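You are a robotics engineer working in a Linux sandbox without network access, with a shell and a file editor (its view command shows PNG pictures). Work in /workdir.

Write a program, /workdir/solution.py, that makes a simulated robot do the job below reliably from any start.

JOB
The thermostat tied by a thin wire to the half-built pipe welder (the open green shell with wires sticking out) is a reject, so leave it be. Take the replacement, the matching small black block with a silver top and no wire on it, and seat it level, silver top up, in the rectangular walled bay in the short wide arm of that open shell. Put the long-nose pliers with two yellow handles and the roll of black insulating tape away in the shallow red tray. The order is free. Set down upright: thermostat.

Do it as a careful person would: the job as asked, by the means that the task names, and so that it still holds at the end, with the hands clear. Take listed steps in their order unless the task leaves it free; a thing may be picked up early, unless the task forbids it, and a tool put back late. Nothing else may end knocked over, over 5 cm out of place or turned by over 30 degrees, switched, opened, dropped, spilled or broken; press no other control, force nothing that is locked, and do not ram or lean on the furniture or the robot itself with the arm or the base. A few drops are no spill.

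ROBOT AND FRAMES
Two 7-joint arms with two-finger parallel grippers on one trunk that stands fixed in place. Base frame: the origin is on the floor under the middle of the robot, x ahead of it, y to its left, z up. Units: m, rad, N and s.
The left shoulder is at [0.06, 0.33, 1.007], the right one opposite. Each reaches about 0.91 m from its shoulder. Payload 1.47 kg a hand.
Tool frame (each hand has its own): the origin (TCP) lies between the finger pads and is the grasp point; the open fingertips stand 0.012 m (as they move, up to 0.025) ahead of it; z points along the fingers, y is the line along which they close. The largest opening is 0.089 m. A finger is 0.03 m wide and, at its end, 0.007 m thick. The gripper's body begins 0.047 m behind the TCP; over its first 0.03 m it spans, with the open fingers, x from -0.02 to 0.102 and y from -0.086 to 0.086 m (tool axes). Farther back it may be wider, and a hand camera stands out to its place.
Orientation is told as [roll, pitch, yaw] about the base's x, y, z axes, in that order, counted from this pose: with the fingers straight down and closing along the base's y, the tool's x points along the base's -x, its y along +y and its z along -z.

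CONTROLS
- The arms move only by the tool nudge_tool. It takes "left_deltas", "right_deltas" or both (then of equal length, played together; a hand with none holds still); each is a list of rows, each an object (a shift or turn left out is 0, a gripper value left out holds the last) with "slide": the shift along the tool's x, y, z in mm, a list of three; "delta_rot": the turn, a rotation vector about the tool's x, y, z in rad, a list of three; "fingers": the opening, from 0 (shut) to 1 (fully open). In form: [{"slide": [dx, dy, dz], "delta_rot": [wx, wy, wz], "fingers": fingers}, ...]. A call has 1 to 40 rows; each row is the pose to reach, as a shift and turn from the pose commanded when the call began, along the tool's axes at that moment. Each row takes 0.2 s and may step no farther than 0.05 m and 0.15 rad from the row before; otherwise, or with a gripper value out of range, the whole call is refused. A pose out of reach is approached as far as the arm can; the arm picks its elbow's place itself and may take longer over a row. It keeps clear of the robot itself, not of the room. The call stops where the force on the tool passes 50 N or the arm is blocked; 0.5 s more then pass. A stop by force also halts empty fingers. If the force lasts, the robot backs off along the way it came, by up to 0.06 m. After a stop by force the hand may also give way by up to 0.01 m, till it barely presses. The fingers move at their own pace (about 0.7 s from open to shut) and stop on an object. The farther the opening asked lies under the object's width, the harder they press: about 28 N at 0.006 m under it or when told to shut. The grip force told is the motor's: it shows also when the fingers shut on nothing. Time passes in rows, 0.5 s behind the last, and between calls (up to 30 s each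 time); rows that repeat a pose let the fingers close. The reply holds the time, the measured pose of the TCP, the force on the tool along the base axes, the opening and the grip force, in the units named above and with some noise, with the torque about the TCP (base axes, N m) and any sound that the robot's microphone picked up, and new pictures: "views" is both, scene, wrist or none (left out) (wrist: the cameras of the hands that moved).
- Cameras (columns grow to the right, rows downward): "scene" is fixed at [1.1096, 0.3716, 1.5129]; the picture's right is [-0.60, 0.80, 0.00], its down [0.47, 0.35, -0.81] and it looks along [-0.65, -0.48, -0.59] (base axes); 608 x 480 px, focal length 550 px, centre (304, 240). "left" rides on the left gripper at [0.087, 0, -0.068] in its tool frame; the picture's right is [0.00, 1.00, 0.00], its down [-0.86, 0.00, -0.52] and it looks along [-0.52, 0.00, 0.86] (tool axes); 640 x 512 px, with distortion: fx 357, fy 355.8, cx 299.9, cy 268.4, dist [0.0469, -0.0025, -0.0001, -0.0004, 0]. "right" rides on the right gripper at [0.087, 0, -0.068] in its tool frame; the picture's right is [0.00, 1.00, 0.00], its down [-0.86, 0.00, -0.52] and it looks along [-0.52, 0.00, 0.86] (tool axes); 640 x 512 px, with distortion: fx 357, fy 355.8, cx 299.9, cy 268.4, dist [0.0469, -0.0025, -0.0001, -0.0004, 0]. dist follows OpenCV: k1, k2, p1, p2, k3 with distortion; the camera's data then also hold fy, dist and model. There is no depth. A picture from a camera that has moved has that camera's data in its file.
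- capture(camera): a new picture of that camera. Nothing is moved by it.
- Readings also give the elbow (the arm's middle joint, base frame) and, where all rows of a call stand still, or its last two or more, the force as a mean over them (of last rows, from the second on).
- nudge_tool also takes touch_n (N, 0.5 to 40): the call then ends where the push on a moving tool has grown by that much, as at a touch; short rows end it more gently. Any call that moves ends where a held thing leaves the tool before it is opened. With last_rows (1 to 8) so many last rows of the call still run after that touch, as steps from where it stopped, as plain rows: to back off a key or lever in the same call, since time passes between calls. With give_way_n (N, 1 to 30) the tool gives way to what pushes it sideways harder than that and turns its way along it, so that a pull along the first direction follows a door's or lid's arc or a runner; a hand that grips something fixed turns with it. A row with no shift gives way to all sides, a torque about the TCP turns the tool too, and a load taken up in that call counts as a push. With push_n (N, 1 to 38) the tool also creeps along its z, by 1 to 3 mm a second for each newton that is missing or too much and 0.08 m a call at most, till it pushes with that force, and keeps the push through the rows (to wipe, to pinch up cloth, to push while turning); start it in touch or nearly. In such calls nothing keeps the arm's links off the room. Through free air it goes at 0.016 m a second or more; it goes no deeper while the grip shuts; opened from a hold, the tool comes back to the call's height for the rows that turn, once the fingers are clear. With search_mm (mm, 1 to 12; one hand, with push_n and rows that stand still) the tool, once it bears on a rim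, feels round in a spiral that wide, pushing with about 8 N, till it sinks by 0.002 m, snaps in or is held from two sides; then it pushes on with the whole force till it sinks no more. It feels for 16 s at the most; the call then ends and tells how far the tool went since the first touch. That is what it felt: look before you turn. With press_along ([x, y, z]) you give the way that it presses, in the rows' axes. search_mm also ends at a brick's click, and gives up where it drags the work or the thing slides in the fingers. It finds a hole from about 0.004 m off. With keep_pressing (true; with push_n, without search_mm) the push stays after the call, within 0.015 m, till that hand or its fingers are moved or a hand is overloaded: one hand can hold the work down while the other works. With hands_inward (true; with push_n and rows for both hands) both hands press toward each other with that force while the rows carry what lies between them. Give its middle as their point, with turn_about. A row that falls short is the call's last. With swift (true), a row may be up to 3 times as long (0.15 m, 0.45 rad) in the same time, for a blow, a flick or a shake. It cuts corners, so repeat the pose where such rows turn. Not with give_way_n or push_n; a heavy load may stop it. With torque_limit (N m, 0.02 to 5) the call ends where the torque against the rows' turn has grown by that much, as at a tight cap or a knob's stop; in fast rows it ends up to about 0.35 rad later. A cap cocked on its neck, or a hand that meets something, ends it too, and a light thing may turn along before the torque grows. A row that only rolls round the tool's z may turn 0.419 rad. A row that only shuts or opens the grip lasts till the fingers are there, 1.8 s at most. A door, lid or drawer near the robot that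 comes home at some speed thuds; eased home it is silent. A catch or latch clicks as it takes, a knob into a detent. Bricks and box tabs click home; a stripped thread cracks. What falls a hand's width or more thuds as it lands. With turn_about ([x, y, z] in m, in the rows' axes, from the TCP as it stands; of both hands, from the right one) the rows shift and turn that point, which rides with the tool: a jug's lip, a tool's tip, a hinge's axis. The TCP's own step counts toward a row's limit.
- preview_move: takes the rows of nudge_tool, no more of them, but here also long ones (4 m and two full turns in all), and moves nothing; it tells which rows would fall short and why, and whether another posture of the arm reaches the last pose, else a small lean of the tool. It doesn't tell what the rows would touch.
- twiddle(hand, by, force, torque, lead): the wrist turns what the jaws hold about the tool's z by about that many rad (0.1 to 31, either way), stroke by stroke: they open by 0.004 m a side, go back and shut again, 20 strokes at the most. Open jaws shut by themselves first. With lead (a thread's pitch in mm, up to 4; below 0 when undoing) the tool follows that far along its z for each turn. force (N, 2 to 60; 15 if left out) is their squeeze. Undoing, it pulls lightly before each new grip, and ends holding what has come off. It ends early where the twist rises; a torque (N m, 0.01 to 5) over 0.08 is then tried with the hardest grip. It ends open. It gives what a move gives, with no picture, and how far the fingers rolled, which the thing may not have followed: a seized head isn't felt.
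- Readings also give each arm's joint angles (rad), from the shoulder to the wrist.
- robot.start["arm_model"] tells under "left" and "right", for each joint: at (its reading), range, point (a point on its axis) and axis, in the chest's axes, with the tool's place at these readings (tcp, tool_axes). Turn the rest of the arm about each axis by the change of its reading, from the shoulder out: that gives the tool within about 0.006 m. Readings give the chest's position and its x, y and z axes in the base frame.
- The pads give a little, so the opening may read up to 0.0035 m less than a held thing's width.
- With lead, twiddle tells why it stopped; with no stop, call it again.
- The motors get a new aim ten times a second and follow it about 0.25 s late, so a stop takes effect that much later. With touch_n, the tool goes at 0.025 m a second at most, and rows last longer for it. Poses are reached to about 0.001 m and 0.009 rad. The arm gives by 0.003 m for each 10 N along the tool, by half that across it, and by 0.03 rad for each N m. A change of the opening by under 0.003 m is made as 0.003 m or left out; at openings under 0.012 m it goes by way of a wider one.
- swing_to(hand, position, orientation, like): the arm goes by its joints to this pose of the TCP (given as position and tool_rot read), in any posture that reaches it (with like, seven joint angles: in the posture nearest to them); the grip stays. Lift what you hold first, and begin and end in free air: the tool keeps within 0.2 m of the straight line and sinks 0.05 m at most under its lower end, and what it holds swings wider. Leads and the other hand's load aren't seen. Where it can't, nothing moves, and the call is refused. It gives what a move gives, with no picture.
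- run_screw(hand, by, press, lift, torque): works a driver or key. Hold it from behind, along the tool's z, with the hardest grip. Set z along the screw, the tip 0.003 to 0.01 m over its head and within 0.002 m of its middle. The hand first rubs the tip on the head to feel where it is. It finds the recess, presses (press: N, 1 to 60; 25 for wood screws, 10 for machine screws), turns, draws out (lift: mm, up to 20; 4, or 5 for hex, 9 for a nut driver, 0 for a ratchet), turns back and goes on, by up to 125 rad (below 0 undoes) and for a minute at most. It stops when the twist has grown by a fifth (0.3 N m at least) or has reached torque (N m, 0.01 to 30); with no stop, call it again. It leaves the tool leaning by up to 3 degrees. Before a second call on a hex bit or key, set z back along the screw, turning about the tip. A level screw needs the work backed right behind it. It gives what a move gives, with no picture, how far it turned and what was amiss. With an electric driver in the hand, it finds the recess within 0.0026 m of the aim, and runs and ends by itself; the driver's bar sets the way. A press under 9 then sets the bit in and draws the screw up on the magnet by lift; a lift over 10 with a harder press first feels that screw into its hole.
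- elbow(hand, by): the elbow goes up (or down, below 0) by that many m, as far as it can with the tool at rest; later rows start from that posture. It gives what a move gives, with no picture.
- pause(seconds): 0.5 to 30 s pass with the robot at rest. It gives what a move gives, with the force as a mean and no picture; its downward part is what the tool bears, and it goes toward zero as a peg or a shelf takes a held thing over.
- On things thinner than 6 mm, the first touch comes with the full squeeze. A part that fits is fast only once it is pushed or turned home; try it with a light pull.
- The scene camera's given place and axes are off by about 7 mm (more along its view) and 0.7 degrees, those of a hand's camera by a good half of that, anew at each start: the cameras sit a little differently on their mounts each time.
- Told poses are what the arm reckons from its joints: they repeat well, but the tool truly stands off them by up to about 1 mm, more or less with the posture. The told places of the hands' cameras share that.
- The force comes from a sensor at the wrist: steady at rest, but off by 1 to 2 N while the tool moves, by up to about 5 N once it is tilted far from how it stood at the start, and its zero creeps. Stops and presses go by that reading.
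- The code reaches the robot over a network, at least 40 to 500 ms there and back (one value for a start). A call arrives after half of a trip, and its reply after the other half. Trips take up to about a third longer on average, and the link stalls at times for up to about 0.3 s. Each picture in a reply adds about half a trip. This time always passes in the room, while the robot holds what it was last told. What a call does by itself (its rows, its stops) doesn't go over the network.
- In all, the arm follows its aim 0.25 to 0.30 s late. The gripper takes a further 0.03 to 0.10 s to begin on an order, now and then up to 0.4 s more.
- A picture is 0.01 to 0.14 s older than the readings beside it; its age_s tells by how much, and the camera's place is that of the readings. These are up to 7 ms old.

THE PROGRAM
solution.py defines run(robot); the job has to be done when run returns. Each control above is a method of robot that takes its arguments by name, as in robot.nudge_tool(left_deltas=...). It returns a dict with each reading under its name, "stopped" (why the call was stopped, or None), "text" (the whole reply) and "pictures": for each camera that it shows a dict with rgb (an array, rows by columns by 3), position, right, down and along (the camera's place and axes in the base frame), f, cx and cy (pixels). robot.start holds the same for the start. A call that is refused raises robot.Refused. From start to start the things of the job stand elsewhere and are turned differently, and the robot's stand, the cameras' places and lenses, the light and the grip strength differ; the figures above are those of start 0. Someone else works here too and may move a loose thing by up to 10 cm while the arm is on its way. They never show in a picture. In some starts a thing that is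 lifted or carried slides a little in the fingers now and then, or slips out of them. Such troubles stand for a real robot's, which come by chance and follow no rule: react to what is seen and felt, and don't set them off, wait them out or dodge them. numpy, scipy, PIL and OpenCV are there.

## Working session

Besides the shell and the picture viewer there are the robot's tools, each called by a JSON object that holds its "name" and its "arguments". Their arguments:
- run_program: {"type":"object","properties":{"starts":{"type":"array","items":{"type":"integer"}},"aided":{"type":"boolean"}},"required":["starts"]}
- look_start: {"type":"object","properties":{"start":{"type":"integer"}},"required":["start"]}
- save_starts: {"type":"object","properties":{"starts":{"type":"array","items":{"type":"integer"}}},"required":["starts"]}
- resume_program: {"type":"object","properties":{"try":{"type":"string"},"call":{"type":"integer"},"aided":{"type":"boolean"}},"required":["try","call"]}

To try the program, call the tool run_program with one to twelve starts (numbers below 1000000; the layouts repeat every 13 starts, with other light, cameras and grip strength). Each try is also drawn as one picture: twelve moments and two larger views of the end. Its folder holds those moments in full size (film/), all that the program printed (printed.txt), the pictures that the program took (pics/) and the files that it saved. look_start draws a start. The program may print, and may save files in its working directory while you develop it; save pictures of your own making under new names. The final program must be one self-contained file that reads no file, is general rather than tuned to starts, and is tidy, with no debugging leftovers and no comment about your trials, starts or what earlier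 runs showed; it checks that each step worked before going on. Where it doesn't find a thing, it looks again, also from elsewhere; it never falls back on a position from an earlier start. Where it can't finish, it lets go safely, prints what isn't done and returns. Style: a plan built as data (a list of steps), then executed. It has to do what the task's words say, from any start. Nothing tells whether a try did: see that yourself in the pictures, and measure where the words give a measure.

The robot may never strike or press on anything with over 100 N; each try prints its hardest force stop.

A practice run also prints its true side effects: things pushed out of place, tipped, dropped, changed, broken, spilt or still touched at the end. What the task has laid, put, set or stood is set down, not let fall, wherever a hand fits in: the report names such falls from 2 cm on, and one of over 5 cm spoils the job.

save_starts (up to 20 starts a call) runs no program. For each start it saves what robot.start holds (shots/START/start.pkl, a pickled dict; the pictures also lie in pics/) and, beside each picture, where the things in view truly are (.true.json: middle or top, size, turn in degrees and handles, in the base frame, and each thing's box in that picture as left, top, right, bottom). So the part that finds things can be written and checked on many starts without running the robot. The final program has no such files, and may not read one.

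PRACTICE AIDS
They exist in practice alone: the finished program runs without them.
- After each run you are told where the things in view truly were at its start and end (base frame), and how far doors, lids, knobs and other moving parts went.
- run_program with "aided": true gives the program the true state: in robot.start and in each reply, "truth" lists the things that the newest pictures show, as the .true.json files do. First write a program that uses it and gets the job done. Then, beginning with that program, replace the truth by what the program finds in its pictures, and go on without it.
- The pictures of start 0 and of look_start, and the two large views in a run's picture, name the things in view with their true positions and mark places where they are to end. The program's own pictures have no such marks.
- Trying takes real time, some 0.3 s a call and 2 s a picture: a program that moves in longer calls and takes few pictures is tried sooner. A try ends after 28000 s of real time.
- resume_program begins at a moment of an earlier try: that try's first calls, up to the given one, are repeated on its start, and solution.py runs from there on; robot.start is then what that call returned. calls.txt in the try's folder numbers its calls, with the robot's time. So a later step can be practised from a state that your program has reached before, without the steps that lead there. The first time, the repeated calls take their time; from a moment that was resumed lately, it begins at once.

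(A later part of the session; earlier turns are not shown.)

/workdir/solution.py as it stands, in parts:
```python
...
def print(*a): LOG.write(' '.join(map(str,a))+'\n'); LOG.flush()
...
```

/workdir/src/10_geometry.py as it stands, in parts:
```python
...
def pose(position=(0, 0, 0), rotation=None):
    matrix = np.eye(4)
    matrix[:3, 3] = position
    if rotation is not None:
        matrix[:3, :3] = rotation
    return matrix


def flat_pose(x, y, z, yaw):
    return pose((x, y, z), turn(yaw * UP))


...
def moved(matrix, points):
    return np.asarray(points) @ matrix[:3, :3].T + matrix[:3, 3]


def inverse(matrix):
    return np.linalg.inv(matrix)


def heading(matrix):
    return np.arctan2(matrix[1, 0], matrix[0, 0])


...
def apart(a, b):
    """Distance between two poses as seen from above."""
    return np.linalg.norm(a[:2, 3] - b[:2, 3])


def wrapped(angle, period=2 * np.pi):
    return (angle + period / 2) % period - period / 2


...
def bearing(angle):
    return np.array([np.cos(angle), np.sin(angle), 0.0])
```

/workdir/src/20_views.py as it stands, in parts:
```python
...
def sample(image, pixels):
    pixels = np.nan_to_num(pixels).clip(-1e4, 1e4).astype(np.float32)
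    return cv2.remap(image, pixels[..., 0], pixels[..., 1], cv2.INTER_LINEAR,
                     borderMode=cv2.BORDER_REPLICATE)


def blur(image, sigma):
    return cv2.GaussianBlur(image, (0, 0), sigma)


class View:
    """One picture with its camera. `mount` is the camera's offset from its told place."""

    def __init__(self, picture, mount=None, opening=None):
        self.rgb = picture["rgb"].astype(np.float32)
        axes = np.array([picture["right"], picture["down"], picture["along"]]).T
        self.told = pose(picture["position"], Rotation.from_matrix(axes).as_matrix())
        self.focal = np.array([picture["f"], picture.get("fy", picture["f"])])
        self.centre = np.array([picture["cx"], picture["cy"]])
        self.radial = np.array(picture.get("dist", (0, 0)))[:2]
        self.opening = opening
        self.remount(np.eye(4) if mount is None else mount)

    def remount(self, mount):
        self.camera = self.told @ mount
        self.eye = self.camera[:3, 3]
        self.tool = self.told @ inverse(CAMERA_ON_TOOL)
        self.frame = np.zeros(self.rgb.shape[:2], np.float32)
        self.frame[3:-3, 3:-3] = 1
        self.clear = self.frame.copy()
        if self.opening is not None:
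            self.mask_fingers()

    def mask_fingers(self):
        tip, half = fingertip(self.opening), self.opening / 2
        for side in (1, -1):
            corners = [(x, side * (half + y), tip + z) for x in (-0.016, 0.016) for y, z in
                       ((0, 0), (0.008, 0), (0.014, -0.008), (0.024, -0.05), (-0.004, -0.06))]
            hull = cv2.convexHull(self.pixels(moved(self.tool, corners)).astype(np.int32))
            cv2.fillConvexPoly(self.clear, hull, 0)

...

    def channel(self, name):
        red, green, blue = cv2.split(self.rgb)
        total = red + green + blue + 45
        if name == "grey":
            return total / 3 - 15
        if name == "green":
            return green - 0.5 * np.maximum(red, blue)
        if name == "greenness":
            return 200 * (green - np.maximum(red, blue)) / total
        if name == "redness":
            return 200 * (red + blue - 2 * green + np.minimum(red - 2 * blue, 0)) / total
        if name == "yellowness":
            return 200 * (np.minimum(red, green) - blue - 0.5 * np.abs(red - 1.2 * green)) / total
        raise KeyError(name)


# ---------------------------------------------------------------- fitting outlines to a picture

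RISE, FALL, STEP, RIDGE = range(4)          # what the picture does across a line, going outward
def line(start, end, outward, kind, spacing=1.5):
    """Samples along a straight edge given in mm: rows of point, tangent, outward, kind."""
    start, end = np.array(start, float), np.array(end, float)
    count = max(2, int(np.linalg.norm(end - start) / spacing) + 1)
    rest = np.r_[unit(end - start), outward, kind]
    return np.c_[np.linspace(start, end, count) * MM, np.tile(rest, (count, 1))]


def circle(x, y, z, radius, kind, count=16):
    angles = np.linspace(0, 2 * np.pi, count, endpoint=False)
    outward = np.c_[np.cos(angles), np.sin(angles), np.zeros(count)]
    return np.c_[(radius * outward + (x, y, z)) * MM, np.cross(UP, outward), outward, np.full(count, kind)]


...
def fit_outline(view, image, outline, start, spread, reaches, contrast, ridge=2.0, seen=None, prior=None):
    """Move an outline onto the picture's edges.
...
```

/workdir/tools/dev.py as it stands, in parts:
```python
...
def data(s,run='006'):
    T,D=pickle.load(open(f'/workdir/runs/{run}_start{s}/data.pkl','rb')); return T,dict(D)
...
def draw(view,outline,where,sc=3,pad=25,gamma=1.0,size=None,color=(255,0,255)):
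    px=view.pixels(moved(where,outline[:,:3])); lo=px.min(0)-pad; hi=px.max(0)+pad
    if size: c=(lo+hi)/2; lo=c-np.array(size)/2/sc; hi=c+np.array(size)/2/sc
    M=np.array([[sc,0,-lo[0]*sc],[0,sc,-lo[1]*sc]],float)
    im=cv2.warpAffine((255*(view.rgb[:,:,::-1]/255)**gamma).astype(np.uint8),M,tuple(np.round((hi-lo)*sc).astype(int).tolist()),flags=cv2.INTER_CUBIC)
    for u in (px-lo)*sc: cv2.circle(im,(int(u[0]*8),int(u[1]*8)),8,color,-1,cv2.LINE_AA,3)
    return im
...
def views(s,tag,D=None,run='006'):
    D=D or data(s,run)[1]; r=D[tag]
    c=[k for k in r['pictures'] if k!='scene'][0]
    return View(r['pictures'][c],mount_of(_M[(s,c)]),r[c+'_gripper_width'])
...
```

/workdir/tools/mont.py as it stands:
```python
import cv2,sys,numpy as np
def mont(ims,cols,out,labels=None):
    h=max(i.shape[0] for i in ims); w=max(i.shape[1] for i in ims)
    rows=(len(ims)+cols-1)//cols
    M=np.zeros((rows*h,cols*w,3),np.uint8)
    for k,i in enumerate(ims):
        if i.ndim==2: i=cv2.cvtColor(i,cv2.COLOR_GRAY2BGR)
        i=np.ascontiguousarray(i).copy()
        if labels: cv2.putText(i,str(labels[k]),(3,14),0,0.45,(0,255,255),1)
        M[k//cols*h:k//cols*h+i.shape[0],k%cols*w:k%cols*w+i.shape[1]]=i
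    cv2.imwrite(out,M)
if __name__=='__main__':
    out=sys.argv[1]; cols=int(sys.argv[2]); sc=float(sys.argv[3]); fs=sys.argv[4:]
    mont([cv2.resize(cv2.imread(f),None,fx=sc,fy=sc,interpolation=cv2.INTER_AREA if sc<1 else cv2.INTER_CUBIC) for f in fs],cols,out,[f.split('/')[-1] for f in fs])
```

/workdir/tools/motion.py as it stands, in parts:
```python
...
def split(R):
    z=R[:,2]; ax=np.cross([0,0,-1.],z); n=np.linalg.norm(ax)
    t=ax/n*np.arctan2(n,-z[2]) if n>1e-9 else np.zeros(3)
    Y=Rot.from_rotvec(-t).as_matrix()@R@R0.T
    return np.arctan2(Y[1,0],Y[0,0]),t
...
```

View /workdir/view/a.png

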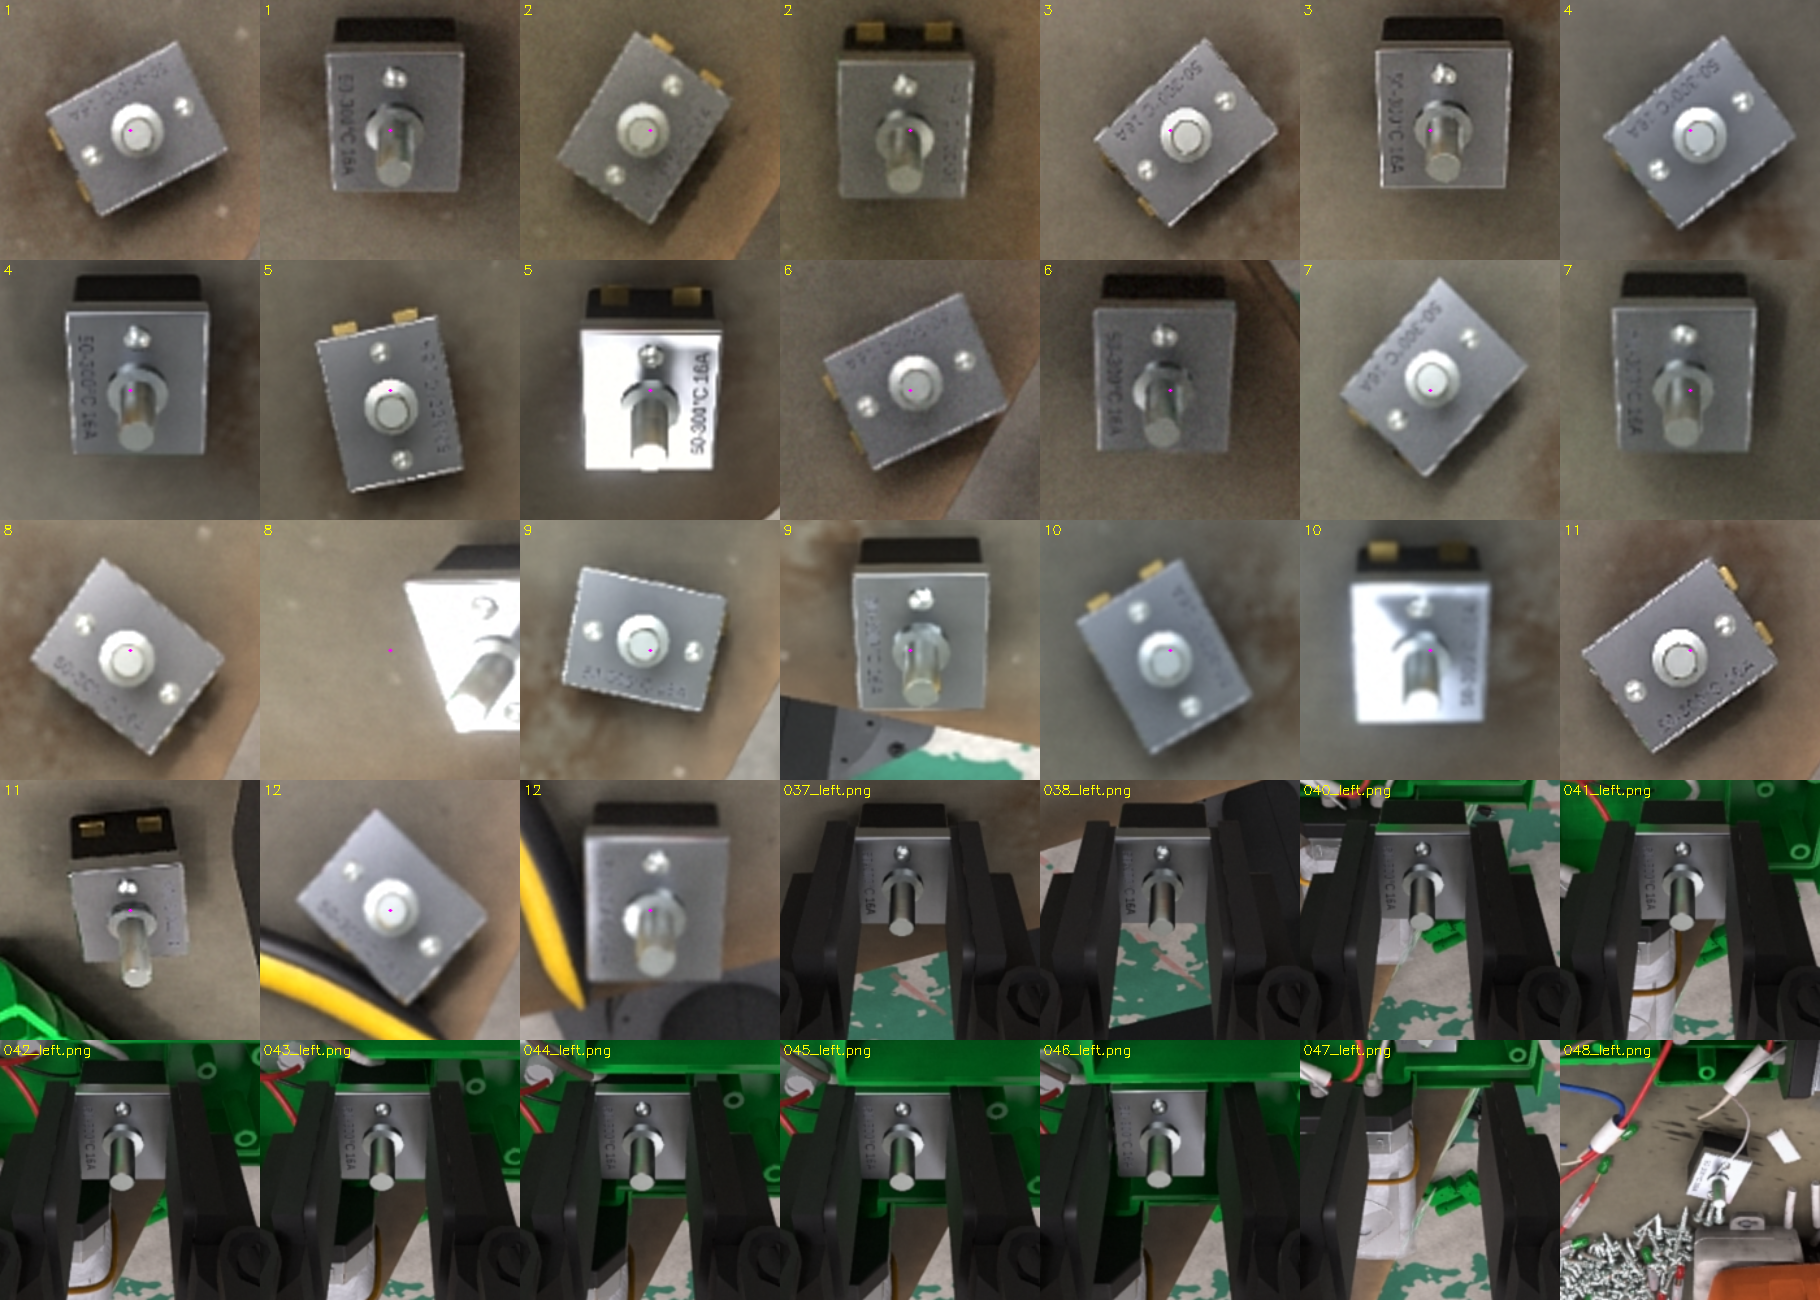

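```bash
cd /workdir; python3 - <<'E'
import re
s=open('src/20_views.py').read()
a=s.index('    def channel(self, name):'); b=s.index('# ---------------------------------------------------------------- fitting')
s=s[:a]+'''    def shows(self, points):
        return sample(self.clear, self.pixels(points).reshape(1, -1, 2))[0] > 0.99

    def scale(self, point):
        """Pixels per mm at a point."""
        return self.focal[0] * MM / max((point - self.eye) @ self.camera[:3, 2], 0.03)

    def channel(self, name):
        """A mix of the picture's colours in which one material stands out bright."""
        red, green, blue = cv2.split(self.rgb)
        return {"grey": lambda: (red + green + blue) / 3,
                "steel": lambda: 2 * blue - np.maximum(red, green),
                "green": lambda: green - 0.5 * np.maximum(red, blue),
                "yellow": lambda: np.minimum(red, green) - blue,
                "red": lambda: 200 * (red - green) / (red + green + 30)}[name]()

    def colour(self, name):
        """How much each pixel looks like a material, from 0 to 1; "not ..." gives the rest."""
        if name.startswith("not "):
            return 1 - self.colour(name[4:])
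        if name not in self.colours:
            red, green, blue = cv2.split(np.log((blur(self.rgb, 0.7) + 8) / self.bench_rgb))
            rosy, cool, light = red - green, blue - (red + green) / 2, (red + green + blue) / 3
            self.colours[name] = {
                "red": lambda: ramp(rosy, 0.25, 0.45) * ramp(blue - green, -0.4, -0.2),
                "yellow": lambda: ramp(cool, -0.3, -0.55) * ramp(np.abs(rosy), 0.45, 0.3),
                "green": lambda: ramp(rosy, -0.4, -0.7) * ramp(blue - green, -0.25, -0.45),
                "steel": lambda: ramp(cool, 0.04, 0.11) * ramp(light, -0.6, -0.3) * ramp(np.abs(rosy), 0.4, 0.25),
                "black": lambda: ramp(cool, 0.0, 0.1) * ramp(light, 0.0, -0.2),
                "card": lambda: ramp(light, -0.1, 0.15) * ramp(np.abs(cool + 0.05), 0.3, 0.15),
                "bench": lambda: ramp(np.abs(cool + 0.1), 0.26, 0.18) * ramp(np.abs(light + 0.1), 0.6, 0.4)
                * ramp(np.abs(rosy), 0.35, 0.2)}[name]()
        return self.colours[name]


'''+s[b:]
s=s.replace('''class View:
    """One picture with its camera. `mount` is the camera's offset from its told place."""

    def __init__(self, picture, mount=None, opening=None):
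''','''def ramp(values, zero, one):
    return np.clip((values - zero) / (one - zero), 0, 1)


class View:
    """One picture with its camera. `mount` is the camera's offset from its told place."""

    def __init__(self, picture, mount=None, opening=None, bench_rgb=None):
''')
s=s.replace('''        self.remount(np.eye(4) if mount is None else mount)

    def remount(self, mount):
        self.camera = self.told @ mount
''','''        self.camera = self.told if mount is None else self.told @ mount
''')
s=s.replace('''        if self.opening is not None:
            self.mask_fingers()
''','''        if opening is not None:
            self.mask_fingers()
        self.bench_rgb = self.commonest_colour() if bench_rgb is None else bench_rgb
        self.colours = {}

    def commonest_colour(self):
        """The bench's colour: the median of the dull pixels over the work area."""
        points = np.mgrid[0.6:0.95:0.005, -0.45:0.3:0.005, BENCH:BENCH:1j].reshape(3, -1).T
        colours = sample(self.rgb, self.pixels(points)[None])[0] + 8
        dull = self.shows(points) & (colours.max(axis=1) < 1.7 * colours.min(axis=1))
        return np.median(colours[dull] if dull.any() else colours, axis=0)
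''')
open('src/20_views.py','w').write(s)
E
cat > src/30_things.py <<'E'


# ---------------------------------------------------------------- the things (sizes in mm)

def box_outline(eye, half_x, half_y, low, top, corner, spacing):
    """The silhouette of a box from `eye`: the lower edge of the sides that face it."""
    edges = []
    for outward, depth, span in (((1, 0), half_x, half_y), ((0, 1), half_y, half_x)):
        for normal in (np.array(outward), -np.array(outward)):
            along = normal[::-1] * (span - corner)
            height = low if normal @ eye[:2] > depth else top
            edges.append(line((*(normal * depth - along), height), (*(normal * depth + along), height),
                              (*normal, 0), FALL, spacing))
    return np.vstack(edges)


def curve(points, outward, kind):
    return np.vstack([line(a, b, outward, kind, 3.0)[:-1] for a, b in zip(points, points[1:])])


def rectangle(half_x, half_y):
    return [(-half_x, -half_y), (half_x, -half_y), (half_x, half_y), (-half_x, half_y), (-half_x, -half_y)]


def arc(radius, start=0.0, end=2 * np.pi):
    return [radius * bearing(angle)[:2] for angle in np.linspace(start, end, 25)]


def mirrored(points):
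    return [(x, -y, *rest) for x, y, *rest in points]


def thermostat_outline(eye):
    return np.vstack([box_outline(eye, 14.3, 11.2, 14.5, 17, 1.0, 1.2), circle(0, 0, 30, 2.4, STEP, 12)])


def shell_outline(_):
    """Rims, ribs and bosses of the open shell; the origin lies under the middle of the bay."""
    return np.vstack([
        line((-38, 19.8, 22), (4, 19.8, 22), (0, 1, 0), RIDGE),
        line((-38, -19.6, 22), (8, -19.6, 22), (0, 1, 0), RIDGE),
        line((-41, -10, 22), (-41, 10, 22), (1, 0, 0), RIDGE, 1.0),
        line((55, -17, 22), (55, -5, 22), (1, 0, 0), RIDGE, 1.0),
        line((13.3, -30, 22), (13.3, -60, 22), (1, 0, 0), RIDGE),
        line((45, -30, 22), (45, -60, 22), (1, 0, 0), RIDGE),
        line((13.6, -8, 10.5), (13.6, 12, 10.5), (1, 0, 0), RIDGE),
        line((-12.7, -8, 10.5), (-12.7, 12, 10.5), (1, 0, 0), RIDGE),
        circle(-35.5, 14.5, 21, 2.4, RIDGE, 10), circle(-36.3, -14.5, 21, 2.4, RIDGE, 10),
        circle(50.5, 0, 21, 2.4, RIDGE, 10)])


HANDLE = [(-28, 9.3), (-40, 12.5), (-50, 14.2), (-60, 15.3), (-70, 15.7), (-80, 15.6), (-90, 15), (-102, 13.5)]
PLIERS_EDGE = [(-110, 13), (-100, 19), (-90, 22), (-70, 24), (-50, 21), (-30, 14), (-22, 14.5), (-20, 9.5),
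               (-3, 8.7), (20, 6), (60, 1.5)]


def pliers_outline(_):
    """The yellow handles and their collars; the origin lies under the pivot."""
    handle = [(x, y, 8) for x, y in HANDLE]
    return np.vstack([curve(handle, (0, 1, 0), RIDGE), curve(mirrored(handle), (0, 1, 0), RIDGE)]
                     + [line((-21.3, side * 5, 9), (-21.3, side * 11, 9), (1, 0, 0), FALL, 1.0) for side in (1, -1)])


def tape_outline(_):
    return circle(0, 0, 19, 19, RIDGE, 48)


def tray_outline(eye):
    return box_outline(eye, 65, 85, 1, 29, 8, 4.0)


@dataclass(eq=False)
class Kind:
    """How a thing looks, and what room it takes."""
    name: str
    level: float            # height at which its top view is matched
    cell: float             # grain of that top view
    period: float           # turn after which it looks the same
    patches: list           # (colour, polyline, width) that make up its top view
    outline: object         # eye -> edges for the fine fit
    channel: str            # in which channel those edges show
    contrast: float         # and how strongly at least
    ridge: float            # half the width of its ridges
    loose: tuple            # how far it may stand off the bench: height (m), tilt (rad)
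    solids: list            # (polyline, width, height); a width of 0 fills the polyline


THERMOSTAT = Kind(
    "thermostat", 17, 1.0, np.pi,
    [("steel", [(-10, side * 7), (10, side * 7)], 4) for side in (1, -1)]
    + [("steel", [(side * 10, -7), (side * 10, 7)], 4) for side in (1, -1)]
    + [("not steel", rectangle(19, 16)[k:k + 2], 3) for k in range(4)],
    thermostat_outline, "steel", 8, 1.0, (0.0005, 0.005),
    [(rectangle(15.5, 11.3), 0, 17), (arc(5), 0, 30)])
SHELL = Kind(
    "shell", 20, 2.0, 2 * np.pi,
    [("green", [(-30, 0), (-10, 0)], 24), ("green", [(29, -40), (29, -130)], 20),
     ("not green", [(-30, -42), (-8, -42), (-8, -120)], 10), ("not green", [(68, -30), (64, -120)], 10),
     ("not green", [(-56, -15), (-56, 15)], 8), ("not green", [(20, 55), (40, 55)], 16)],
    shell_outline, "green", 4, 1.8, (0.0005, 0.003),
    [([(-43, -22), (12, -22), (14, -150), (44, -150), (47, -22), (57, -22), (57, 35), (-43, 35)], 0, 24),
     ([(0, 30), (60, 30), (60, 125), (0, 125)], 0, 42)])
PLIERS = Kind(
    "pliers", 8, 2.0, 2 * np.pi,
    [("yellow", HANDLE, 4), ("yellow", mirrored(HANDLE), 4), ("not yellow", [(-50, 0), (-100, 0)], 8),
     ("not yellow", [(-10, 0), (50, 0)], 14)],
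    pliers_outline, "yellow", 15, 6.0, (0.001, 0.02),
    [(PLIERS_EDGE + mirrored(PLIERS_EDGE)[::-1], 0, 12)])
TAPE = Kind(
    "tape", 19, 1.5, 0.0,
    [(colour, arc(radius, k * np.pi / 2, (k + 1) * np.pi / 2), width)
     for k in range(4) for colour, radius, width in (("card", 19, 1.5), ("black", 26, 4))],
    tape_outline, "grey", 15, 3.5, (0.002, 0.05),
    [(arc(31), 0, 19)])
TRAY = Kind(
    "tray", 30, 4.0, np.pi,
    [("red", rectangle(55, 75)[k:k + 2], 10) for k in range(4)]
    + [("not red", rectangle(82, 102)[k:k + 2], 10) for k in range(4)],
    tray_outline, "red", 12, 2.0, (0.004, 0.04),
    [(rectangle(63, 83), 4, 30)])


# ---------------------------------------------------------------- finding things in a picture

class Grid:
    """A square raster over the bench."""

    def __init__(self, centre, half, cell):
        self.cell, self.count = cell, 2 * int(np.ceil(half / cell)) + 1
        self.corner = np.asarray(centre[:2]) - cell * (self.count // 2)

    def blank(self):
        return np.zeros((self.count, self.count), np.float32)

    def points(self, height):
        x, y = np.meshgrid(*(self.corner[:, None] + self.cell * np.arange(self.count)))
        return np.stack([x, y, np.full(x.shape, height)], axis=-1)

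    def cells(self, points):
        return (points[..., :2] - self.corner) / self.cell

    def drawn(self, where, polyline, width):
        """A thing's polyline (mm) as a mask; a width of 0 fills it."""
        points = moved(where, np.c_[polyline, np.zeros(len(polyline))] * MM)
        corners, mask = [np.round(16 * self.cells(points)).astype(np.int32)], self.blank()
        if width:
            return cv2.polylines(mask, corners, False, 1, max(1, round(width * MM / self.cell)), shift=4)
        return cv2.fillPoly(mask, corners, 1, shift=4)


@dataclass
class Sighting:
    pose: np.ndarray
    likeness: float         # how well the colours match, 0 to 1
    support: float          # share of the outline that lies on edges

    @property
    def quality(self):
        return self.likeness * self.support


def likely_places(view, kind, centre, radius, count):
    """The best matches of a thing's top view within `radius`: pairs of pose and likeness."""
    size = max(np.linalg.norm(polyline, axis=1).max() + width for _, polyline, width in kind.patches) * MM
    grid, stencil = Grid(centre, radius + size, kind.cell * MM), Grid((0, 0), size, kind.cell * MM)
    points = grid.points(BENCH + kind.level * MM)
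    pixels = view.pixels(points)
    clear = sample(view.clear, pixels)
    maps = {colour: clear * sample(view.colour(colour), pixels) + (1 - clear) * (0.6 if "not" in colour else 0.3)
            for colour in {patch[0] for patch in kind.patches}}
    yaws = np.linspace(0, kind.period, max(1, round(kind.period * size / (3 * grid.cell) / 2)), endpoint=False)
    best, best_yaw = grid.blank() - 100, grid.blank()
    for yaw in yaws:
        score = 0
        for colour, polyline, width in kind.patches:
            mask = stencil.drawn(flat_pose(0, 0, 0, yaw), polyline, width)
            score = score + np.log(np.maximum(cv2.filter2D(maps[colour], -1, mask / mask.sum()), 0.01))
        best_yaw[score > best] = yaw
        best = np.maximum(best, score)
    best = np.exp(best / len(kind.patches)) * (np.linalg.norm(points[..., :2] - centre[:2], axis=-1) <= radius)
    places = []
    for _ in range(count):
        row, column = np.unravel_index(best.argmax(), best.shape)
        if best[row, column] < 0.45:
            break
        places.append((flat_pose(*points[row, column, :2], BENCH, best_yaw[row, column]), best[row, column]))
        cv2.circle(best, (int(column), int(row)), round(0.02 / grid.cell), 0, -1)
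    return places


def fit_thing(view, kind, start, spread=None, seen=None, slack=3.0):
    """Fit a thing's outline near `start` (to `slack` cells); gives its pose and the support."""
    image, scale = view.channel(kind.channel), view.scale(start[:3, 3])
    outline = kind.outline(moved(inverse(start), view.eye) / MM)
    height, lean = kind.loose
    spread = spread or (0.01, 0.01, height, lean, lean, 0.2 if kind.period else 1e-4)
    reaches = np.round(np.geomspace(max(3, slack * kind.cell * scale), 2, 4)).astype(int)
    return fit_outline(view, image, outline, start, spread, reaches, kind.contrast,
                       max(1.5, kind.ridge * scale), seen)


def sightings(view, kind, centre, radius, count=4):
    """Everything like that thing within `radius` of `centre`, the best first."""
    found = []
    for start, likeness in likely_places(view, kind, np.asarray(centre), radius, count):
        where, support = fit_thing(view, kind, start)
        found.append(Sighting(where, likeness, support))
    return sorted(found, key=lambda sighting: -sighting.quality)
E
cat >> tools/dev.py <<'E'
def true_pose(T,kind):
    try:
        if kind is THERMOSTAT: t=T['spare thermostat']; return flat_pose(*t['centre'][:2],.8,np.radians(t['yaw']))@pose((-.0012,0,0))
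        if kind is SHELL: t=T['thermostat bay of the half-built welder']; return flat_pose(*t['top'][:2],.8,np.radians(t['yaw']+90))
        if kind is PLIERS: return flat_pose(*T['long-nose pliers moving arm']['pivot'][:2],.8,np.radians(T['long-nose pliers']['yaw']+180))
        if kind is TAPE: t=T['insulating tape']; return flat_pose(*t['centre'][:2],t['centre'][2]-.0095,0)
        if kind is TRAY: t=T['thermostat tray']; return flat_pose(*t['centre'][:2],t['centre'][2]-.015,np.radians(t['yaw']))
    except KeyError: return None
def err(p,t,kind):
    d=(p[:3,3]-t[:3,3])*1000
    return np.r_[d,np.degrees(wrapped(heading(p)-heading(t),kind.period)) if kind.period else 0]
E
cat > tools/t1.py <<'E'
from dev import *
import time
K={'th':(THERMOSTAT,('surveyL','thermostat','thermostat_hover','pliers')),'sh':(SHELL,('surveyL','shell','shell_hover')),'pl':(PLIERS,('surveyR','pliers')),'ta':(TAPE,('surveyR','tape','tray')),'tr':(TRAY,('surveyR','tray'))}
kind,tags=K[sys.argv[1]]; ims=[];lab=[]
for tag in tags:
    E=[]; t0=time.time()
    for s in range(1,13):
        T,D=data(s)
        if tag not in D: continue
        v=views(s,tag,D); v.bench_rgb=views(s,'surveyL' if 'left' in D[tag]['pictures'] else 'surveyR',D).bench_rgb
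        T.update({t['name']:t for t in D['start']['truth']}); T.update({t['name']:t for t in D[tag]['truth']}); t=true_pose(T,kind)
        if not v.shows(t[:3,3])[0]: continue
        F=sightings(v,kind,(0.75,0.1 if tag=='surveyL' else -0.25),0.35,8) if 'survey' in tag else sightings(v,kind,t[:3,3]+(.01,.007,0),0.12)
        good=[f for f in F if apart(f.pose,t)<.015]; bad=[f for f in F if apart(f.pose,t)>=.015]
        print(tag,s,'GOOD' if good else 'MISS',*['%.2f %.2f %s'%(f.likeness,f.support,err(f.pose,t,kind).round(1)) for f in good],'| bad',*['%.2f %.2f (%.2f %.2f)'%(f.likeness,f.support,*f.pose[:2,3]) for f in bad[:3]])
        if good: E.append(err(good[0].pose,t,kind))
        p=good[0].pose if good else t
        ims.append(draw(v,kind.outline(moved(inverse(p),v.eye)/MM),p,sc={'th':6,'sh':2.2,'pl':2,'ta':3.5,'tr':1.1}[sys.argv[1]]/v.scale(p[:3,3]),size=(260,260),color=(255,0,255) if good else (0,0,255))); lab.append(f'{s} {tag}')
    print('==',tag,np.mean(E,0),np.std(E,0),'%.1fs'%(time.time()-t0))
mont(ims,7,'view/a.png',lab)
E
python3 tools/t1.py th
```

```text
surveyL 1 GOOD 1.00 0.96 [-0.3 -0.   0.   5. ] | bad 0.78 0.45 (0.67 0.41) 0.84 0.39 (0.66 -0.08) 0.91 0.35 (0.69 0.27)
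surveyL 2 GOOD 1.00 0.78 [ 1.9 -0.2  0.  -3. ] | bad 0.80 0.53 (0.71 0.02) 0.85 0.47 (0.69 0.42) 0.94 0.38 (0.64 0.27)
surveyL 3 GOOD 1.00 0.98 [-1.6  1.1  0.   1. ] | bad 0.80 0.53 (0.67 0.41) 0.91 0.39 (0.69 0.27) 0.83 0.36 (0.66 -0.07)
surveyL 4 GOOD 0.91 0.44 [-1.6 -0.9  0.  -1. ] | bad 0.83 0.53 (0.52 0.37) 0.82 0.45 (0.77 0.18) 0.84 0.41 (0.81 0.12)
surveyL 5 GOOD 1.00 0.91 [-0.2  1.1  0.   3. ] | bad 0.95 0.45 (0.64 0.27) 0.83 0.47 (0.68 0.42) 0.80 0.46 (0.71 0.03)
surveyL 6 GOOD 1.00 0.76 [-0.3  1.   0.   5. ] | bad 0.81 0.73 (0.68 0.42) 0.95 0.36 (0.64 0.27) 0.80 0.32 (0.63 -0.08)
surveyL 7 GOOD 1.00 0.93 [ 1.3 -1.8  0.  -3. ] | bad 0.83 0.51 (0.71 -0.13) 0.86 0.49 (0.74 0.36) 0.84 0.49 (0.77 0.37)
surveyL 8 GOOD 1.00 0.96 [-1.2  3.3  0.   2. ] | bad 0.86 0.49 (0.74 0.37) 0.81 0.37 (0.76 0.03) 0.81 0.36 (0.76 0.22)
surveyL 9 GOOD 1.00 0.88 [ 1.8 -1.3  0.  -3. ] | bad 0.92 0.34 (0.69 0.27) 0.83 0.34 (0.66 -0.08) 0.81 0.34 (0.77 0.07)
surveyL 10 GOOD 0.86 0.10 [-3.9  5.4  0.  88. ] | bad 0.93 0.78 (0.74 0.27) 0.84 0.44 (0.76 -0.07) 0.89 0.39 (0.72 0.41)
surveyL 11 GOOD 1.00 0.84 [3.6 0.9 0.  4. ] | bad 0.92 0.82 (0.74 0.27) 0.83 0.65 (0.53 0.35) 0.79 0.40 (0.66 0.30)
surveyL 12 GOOD 0.99 0.84 [-1.1 -0.6  0.   5. ] | bad 0.91 0.74 (0.74 0.27) 0.86 0.52 (0.72 0.41) 0.88 0.43 (0.70 -0.03)
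== surveyL [-0.14  0.66  0.    8.58] [ 1.94  1.95  0.   24.14] 157.7s
thermostat 1 GOOD 1.00 0.46 [-1.  1.  0.  5.] | bad 0.63 0.36 (0.52 -0.03) 0.65 0.11 (0.50 -0.05) 0.61 0.04 (0.51 0.00)
thermostat 2 GOOD 0.99 0.35 [ 0. -0.  0. -3.] | bad 0.59 0.15 (0.48 0.12) 0.62 0.12 (0.50 0.16) 0.66 0.07 (0.64 0.13)
thermostat 3 GOOD 1.00 0.02 [-4.  0.  0.  1.] | bad 0.64 0.12 (0.52 -0.04) 0.62 0.09 (0.54 0.08) 0.62 0.00 (0.53 0.02)
thermostat 4 GOOD 1.00 0.22 [-1.  0.  0. -1.] | bad 0.71 0.12 (0.59 0.11) 0.65 0.07 (0.57 -0.00) 0.66 0.00 (0.56 0.05)
thermostat 5 GOOD 1.00 0.27 [-2.  2.  0.  3.] | bad 0.57 0.19 (0.49 0.07) 0.58 0.06 (0.44 0.04) 0.59 0.00 (0.47 -0.05)
thermostat 6 GOOD 1.00 0.37 [0. 0. 0. 5.] | bad 0.61 0.24 (0.49 0.15) 0.60 0.00 (0.42 -0.00) 0.60 0.00 (0.45 -0.01)
thermostat 7 GOOD 1.00 0.33 [ 0. -0.  0. -3.] | bad 0.74 0.00 (0.75 -0.03) 0.64 0.00 (0.75 0.02) 0.60 0.00 (0.54 -0.09)
thermostat 8 GOOD 1.00 0.52 [-2.  2.  0.  2.] | bad 0.61 0.19 (0.51 -0.07) 0.60 0.16 (0.53 0.02) 0.60 0.00 (0.49 -0.09)
thermostat 9 GOOD 1.00 0.18 [ 2. -0.  0. -3.] | bad 0.57 0.21 (0.53 0.05) 0.59 0.18 (0.55 0.09) 0.55 0.06 (0.50 -0.07)
thermostat 10 GOOD 1.00 0.56 [1. 1. 0. 4.] | bad 0.68 0.16 (0.59 0.08) 0.65 0.15 (0.57 -0.03) 0.64 0.07 (0.57 0.02)
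thermostat 11 GOOD 0.99 0.26 [-1.  1.  0.  4.] | bad 0.66 0.28 (0.59 -0.01) 0.65 0.21 (0.59 0.03) 0.65 0.00 (0.59 -0.06)
thermostat 12 GOOD 1.00 0.43 [-1.  0.  0. -7.] | bad 0.66 0.12 (0.74 -0.04) 0.83 0.05 (0.72 -0.04) 0.69 0.05 (0.54 -0.09)
== thermostat [-0.75  0.58  0.    0.58] [1.48 0.76 0.   3.75] 52.3s
thermostat_hover 1 GOOD 0.94 0.37 [-1.  2.  0.  5.] | bad 0.66 0.24 (0.52 0.03) 0.56 0.11 (0.48 0.01) 0.69 0.00 (0.67 -0.08)
thermostat_hover 2 GOOD 0.98 0.35 [ 2.  0.  0. -3.] | bad 0.62 0.35 (0.64 0.12) 0.60 0.16 (0.46 0.05) 0.59 0.10 (0.44 0.01)
thermostat_hover 3 GOOD 0.98 0.11 [-3.  2.  0.  1.] | bad 0.60 0.17 (0.65 -0.09) 0.66 0.12 (0.74 0.01) 0.70 0.09 (0.67 -0.08)
thermostat_hover 4 GOOD 0.99 0.53 [-1.  2.  0. -1.] | bad 0.64 0.21 (0.59 0.11) 0.65 0.10 (0.59 -0.01) 0.74 0.00 (0.72 -0.04)
thermostat_hover 5 GOOD 0.99 0.31 [-1.  3.  0.  3.] | bad 0.54 0.17 (0.50 0.07) 0.53 0.16 (0.50 0.05) 0.55 0.14 (0.50 -0.03)
thermostat_hover 6 GOOD 0.97 0.34 [ 0. -1.  0.  5.] | bad 0.66 0.21 (0.46 0.07) 0.54 0.21 (0.44 0.12) 0.55 0.09 (0.43 0.03)
thermostat_hover 7 GOOD 0.84 0.29 [-1.  1.  0. -3.] | bad 0.68 0.24 (0.76 -0.02) 0.82 0.14 (0.75 -0.04) 0.72 0.09 (0.69 -0.13)
thermostat_hover 8 MISS | bad 0.99 0.47 (0.60 0.00) 0.62 0.24 (0.55 0.06) 0.60 0.24 (0.55 0.04)
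thermostat_hover 9 GOOD 0.89 0.23 [ 3. -2.  0. -3.] | bad 0.55 0.18 (0.56 0.06) 0.63 0.10 (0.56 -0.04) 0.69 0.00 (0.68 -0.08)
thermostat_hover 10 GOOD 0.86 0.09 [ 6.  1.  0. 88.] | bad 0.71 0.36 (0.59 0.03) 0.65 0.29 (0.59 0.07) 0.62 0.13 (0.57 -0.05)
thermostat_hover 11 GOOD 0.96 0.52 [ 0. -1.  0. -4.] | bad 0.66 0.26 (0.59 0.03) 0.64 0.15 (0.57 0.08) 0.63 0.10 (0.56 0.12)
thermostat_hover 12 GOOD 0.98 0.38 [-3.  0.  0. -7.] | bad 0.68 0.17 (0.60 -0.18) 0.70 0.11 (0.60 -0.15) 0.78 0.00 (0.72 -0.05)
== thermostat_hover [0.09 0.64 0.   7.36] [ 2.54  1.49  0.   25.76] 56.9s
pliers 1 GOOD 1.00 0.55 [-1. -1.  0.  5.] | bad 0.83 0.21 (0.68 -0.09) 0.64 0.10 (0.48 0.00) 0.64 0.06 (0.53 -0.10)
pliers 2 GOOD 0.94 0.16 [-1.  0.  0. -3.] | bad 0.68 0.13 (0.46 -0.01) 0.69 0.07 (0.49 -0.01) 0.64 0.01 (0.50 0.03)
pliers 3 GOOD 1.00 0.87 [-1. -2.  0.  1.] | bad 0.85 0.21 (0.68 -0.09) 0.66 0.12 (0.69 -0.09) 0.65 0.10 (0.54 0.05)
pliers 4 GOOD 1.00 0.90 [ 0.  1.  0. -1.] | bad 0.83 0.21 (0.73 -0.04) 0.66 0.13 (0.75 -0.04) 0.65 0.11 (0.60 0.09)
pliers 5 GOOD 1.00 0.65 [-1.  1.  0.  3.] | bad 0.83 0.22 (0.63 -0.09) 0.62 0.15 (0.44 -0.01) 0.66 0.09 (0.49 -0.10)
pliers 6 GOOD 0.93 0.35 [1. 1. 0. 5.] | bad 0.61 0.12 (0.44 -0.01) 0.59 0.01 (0.50 0.04) 0.58 0.00 (0.45 0.01)
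pliers 7 GOOD 0.92 0.69 [ 0. -1.  0. -3.] | bad 0.81 0.38 (0.70 -0.12) 0.77 0.22 (0.76 -0.04) 0.66 0.11 (0.68 -0.13)
pliers 8 GOOD 0.97 0.48 [-2.  1.  0. -5.] | bad 0.63 0.20 (0.54 -0.04) 0.67 0.10 (0.54 -0.00) 0.58 0.07 (0.55 -0.02)
pliers 9 GOOD 1.00 0.62 [ 1.  1.  0. -3.] | bad 0.85 0.39 (0.68 -0.08) 0.65 0.12 (0.49 0.00) 0.62 0.10 (0.55 0.04)
pliers 10 GOOD 0.89 0.43 [-3.  3.  0.  4.] | bad 0.70 0.17 (0.56 -0.00) 0.62 0.09 (0.59 0.04) 0.62 0.05 (0.57 0.01)
pliers 11 GOOD 0.62 0.02 [-0. -2.  0.  8.] | bad 0.66 0.09 (0.59 0.04) 0.67 0.09 (0.60 0.01) 0.62 0.04 (0.58 0.01)
pliers 12 GOOD 1.00 0.49 [0. 0. 0. 5.] | bad 0.81 0.22 (0.72 -0.04) 0.66 0.18 (0.59 0.01) 0.67 0.12 (0.59 -0.10)
== pliers [-0.58  0.17  0.    1.33] [1.11 1.4  0.   4.05] 60.7s
```

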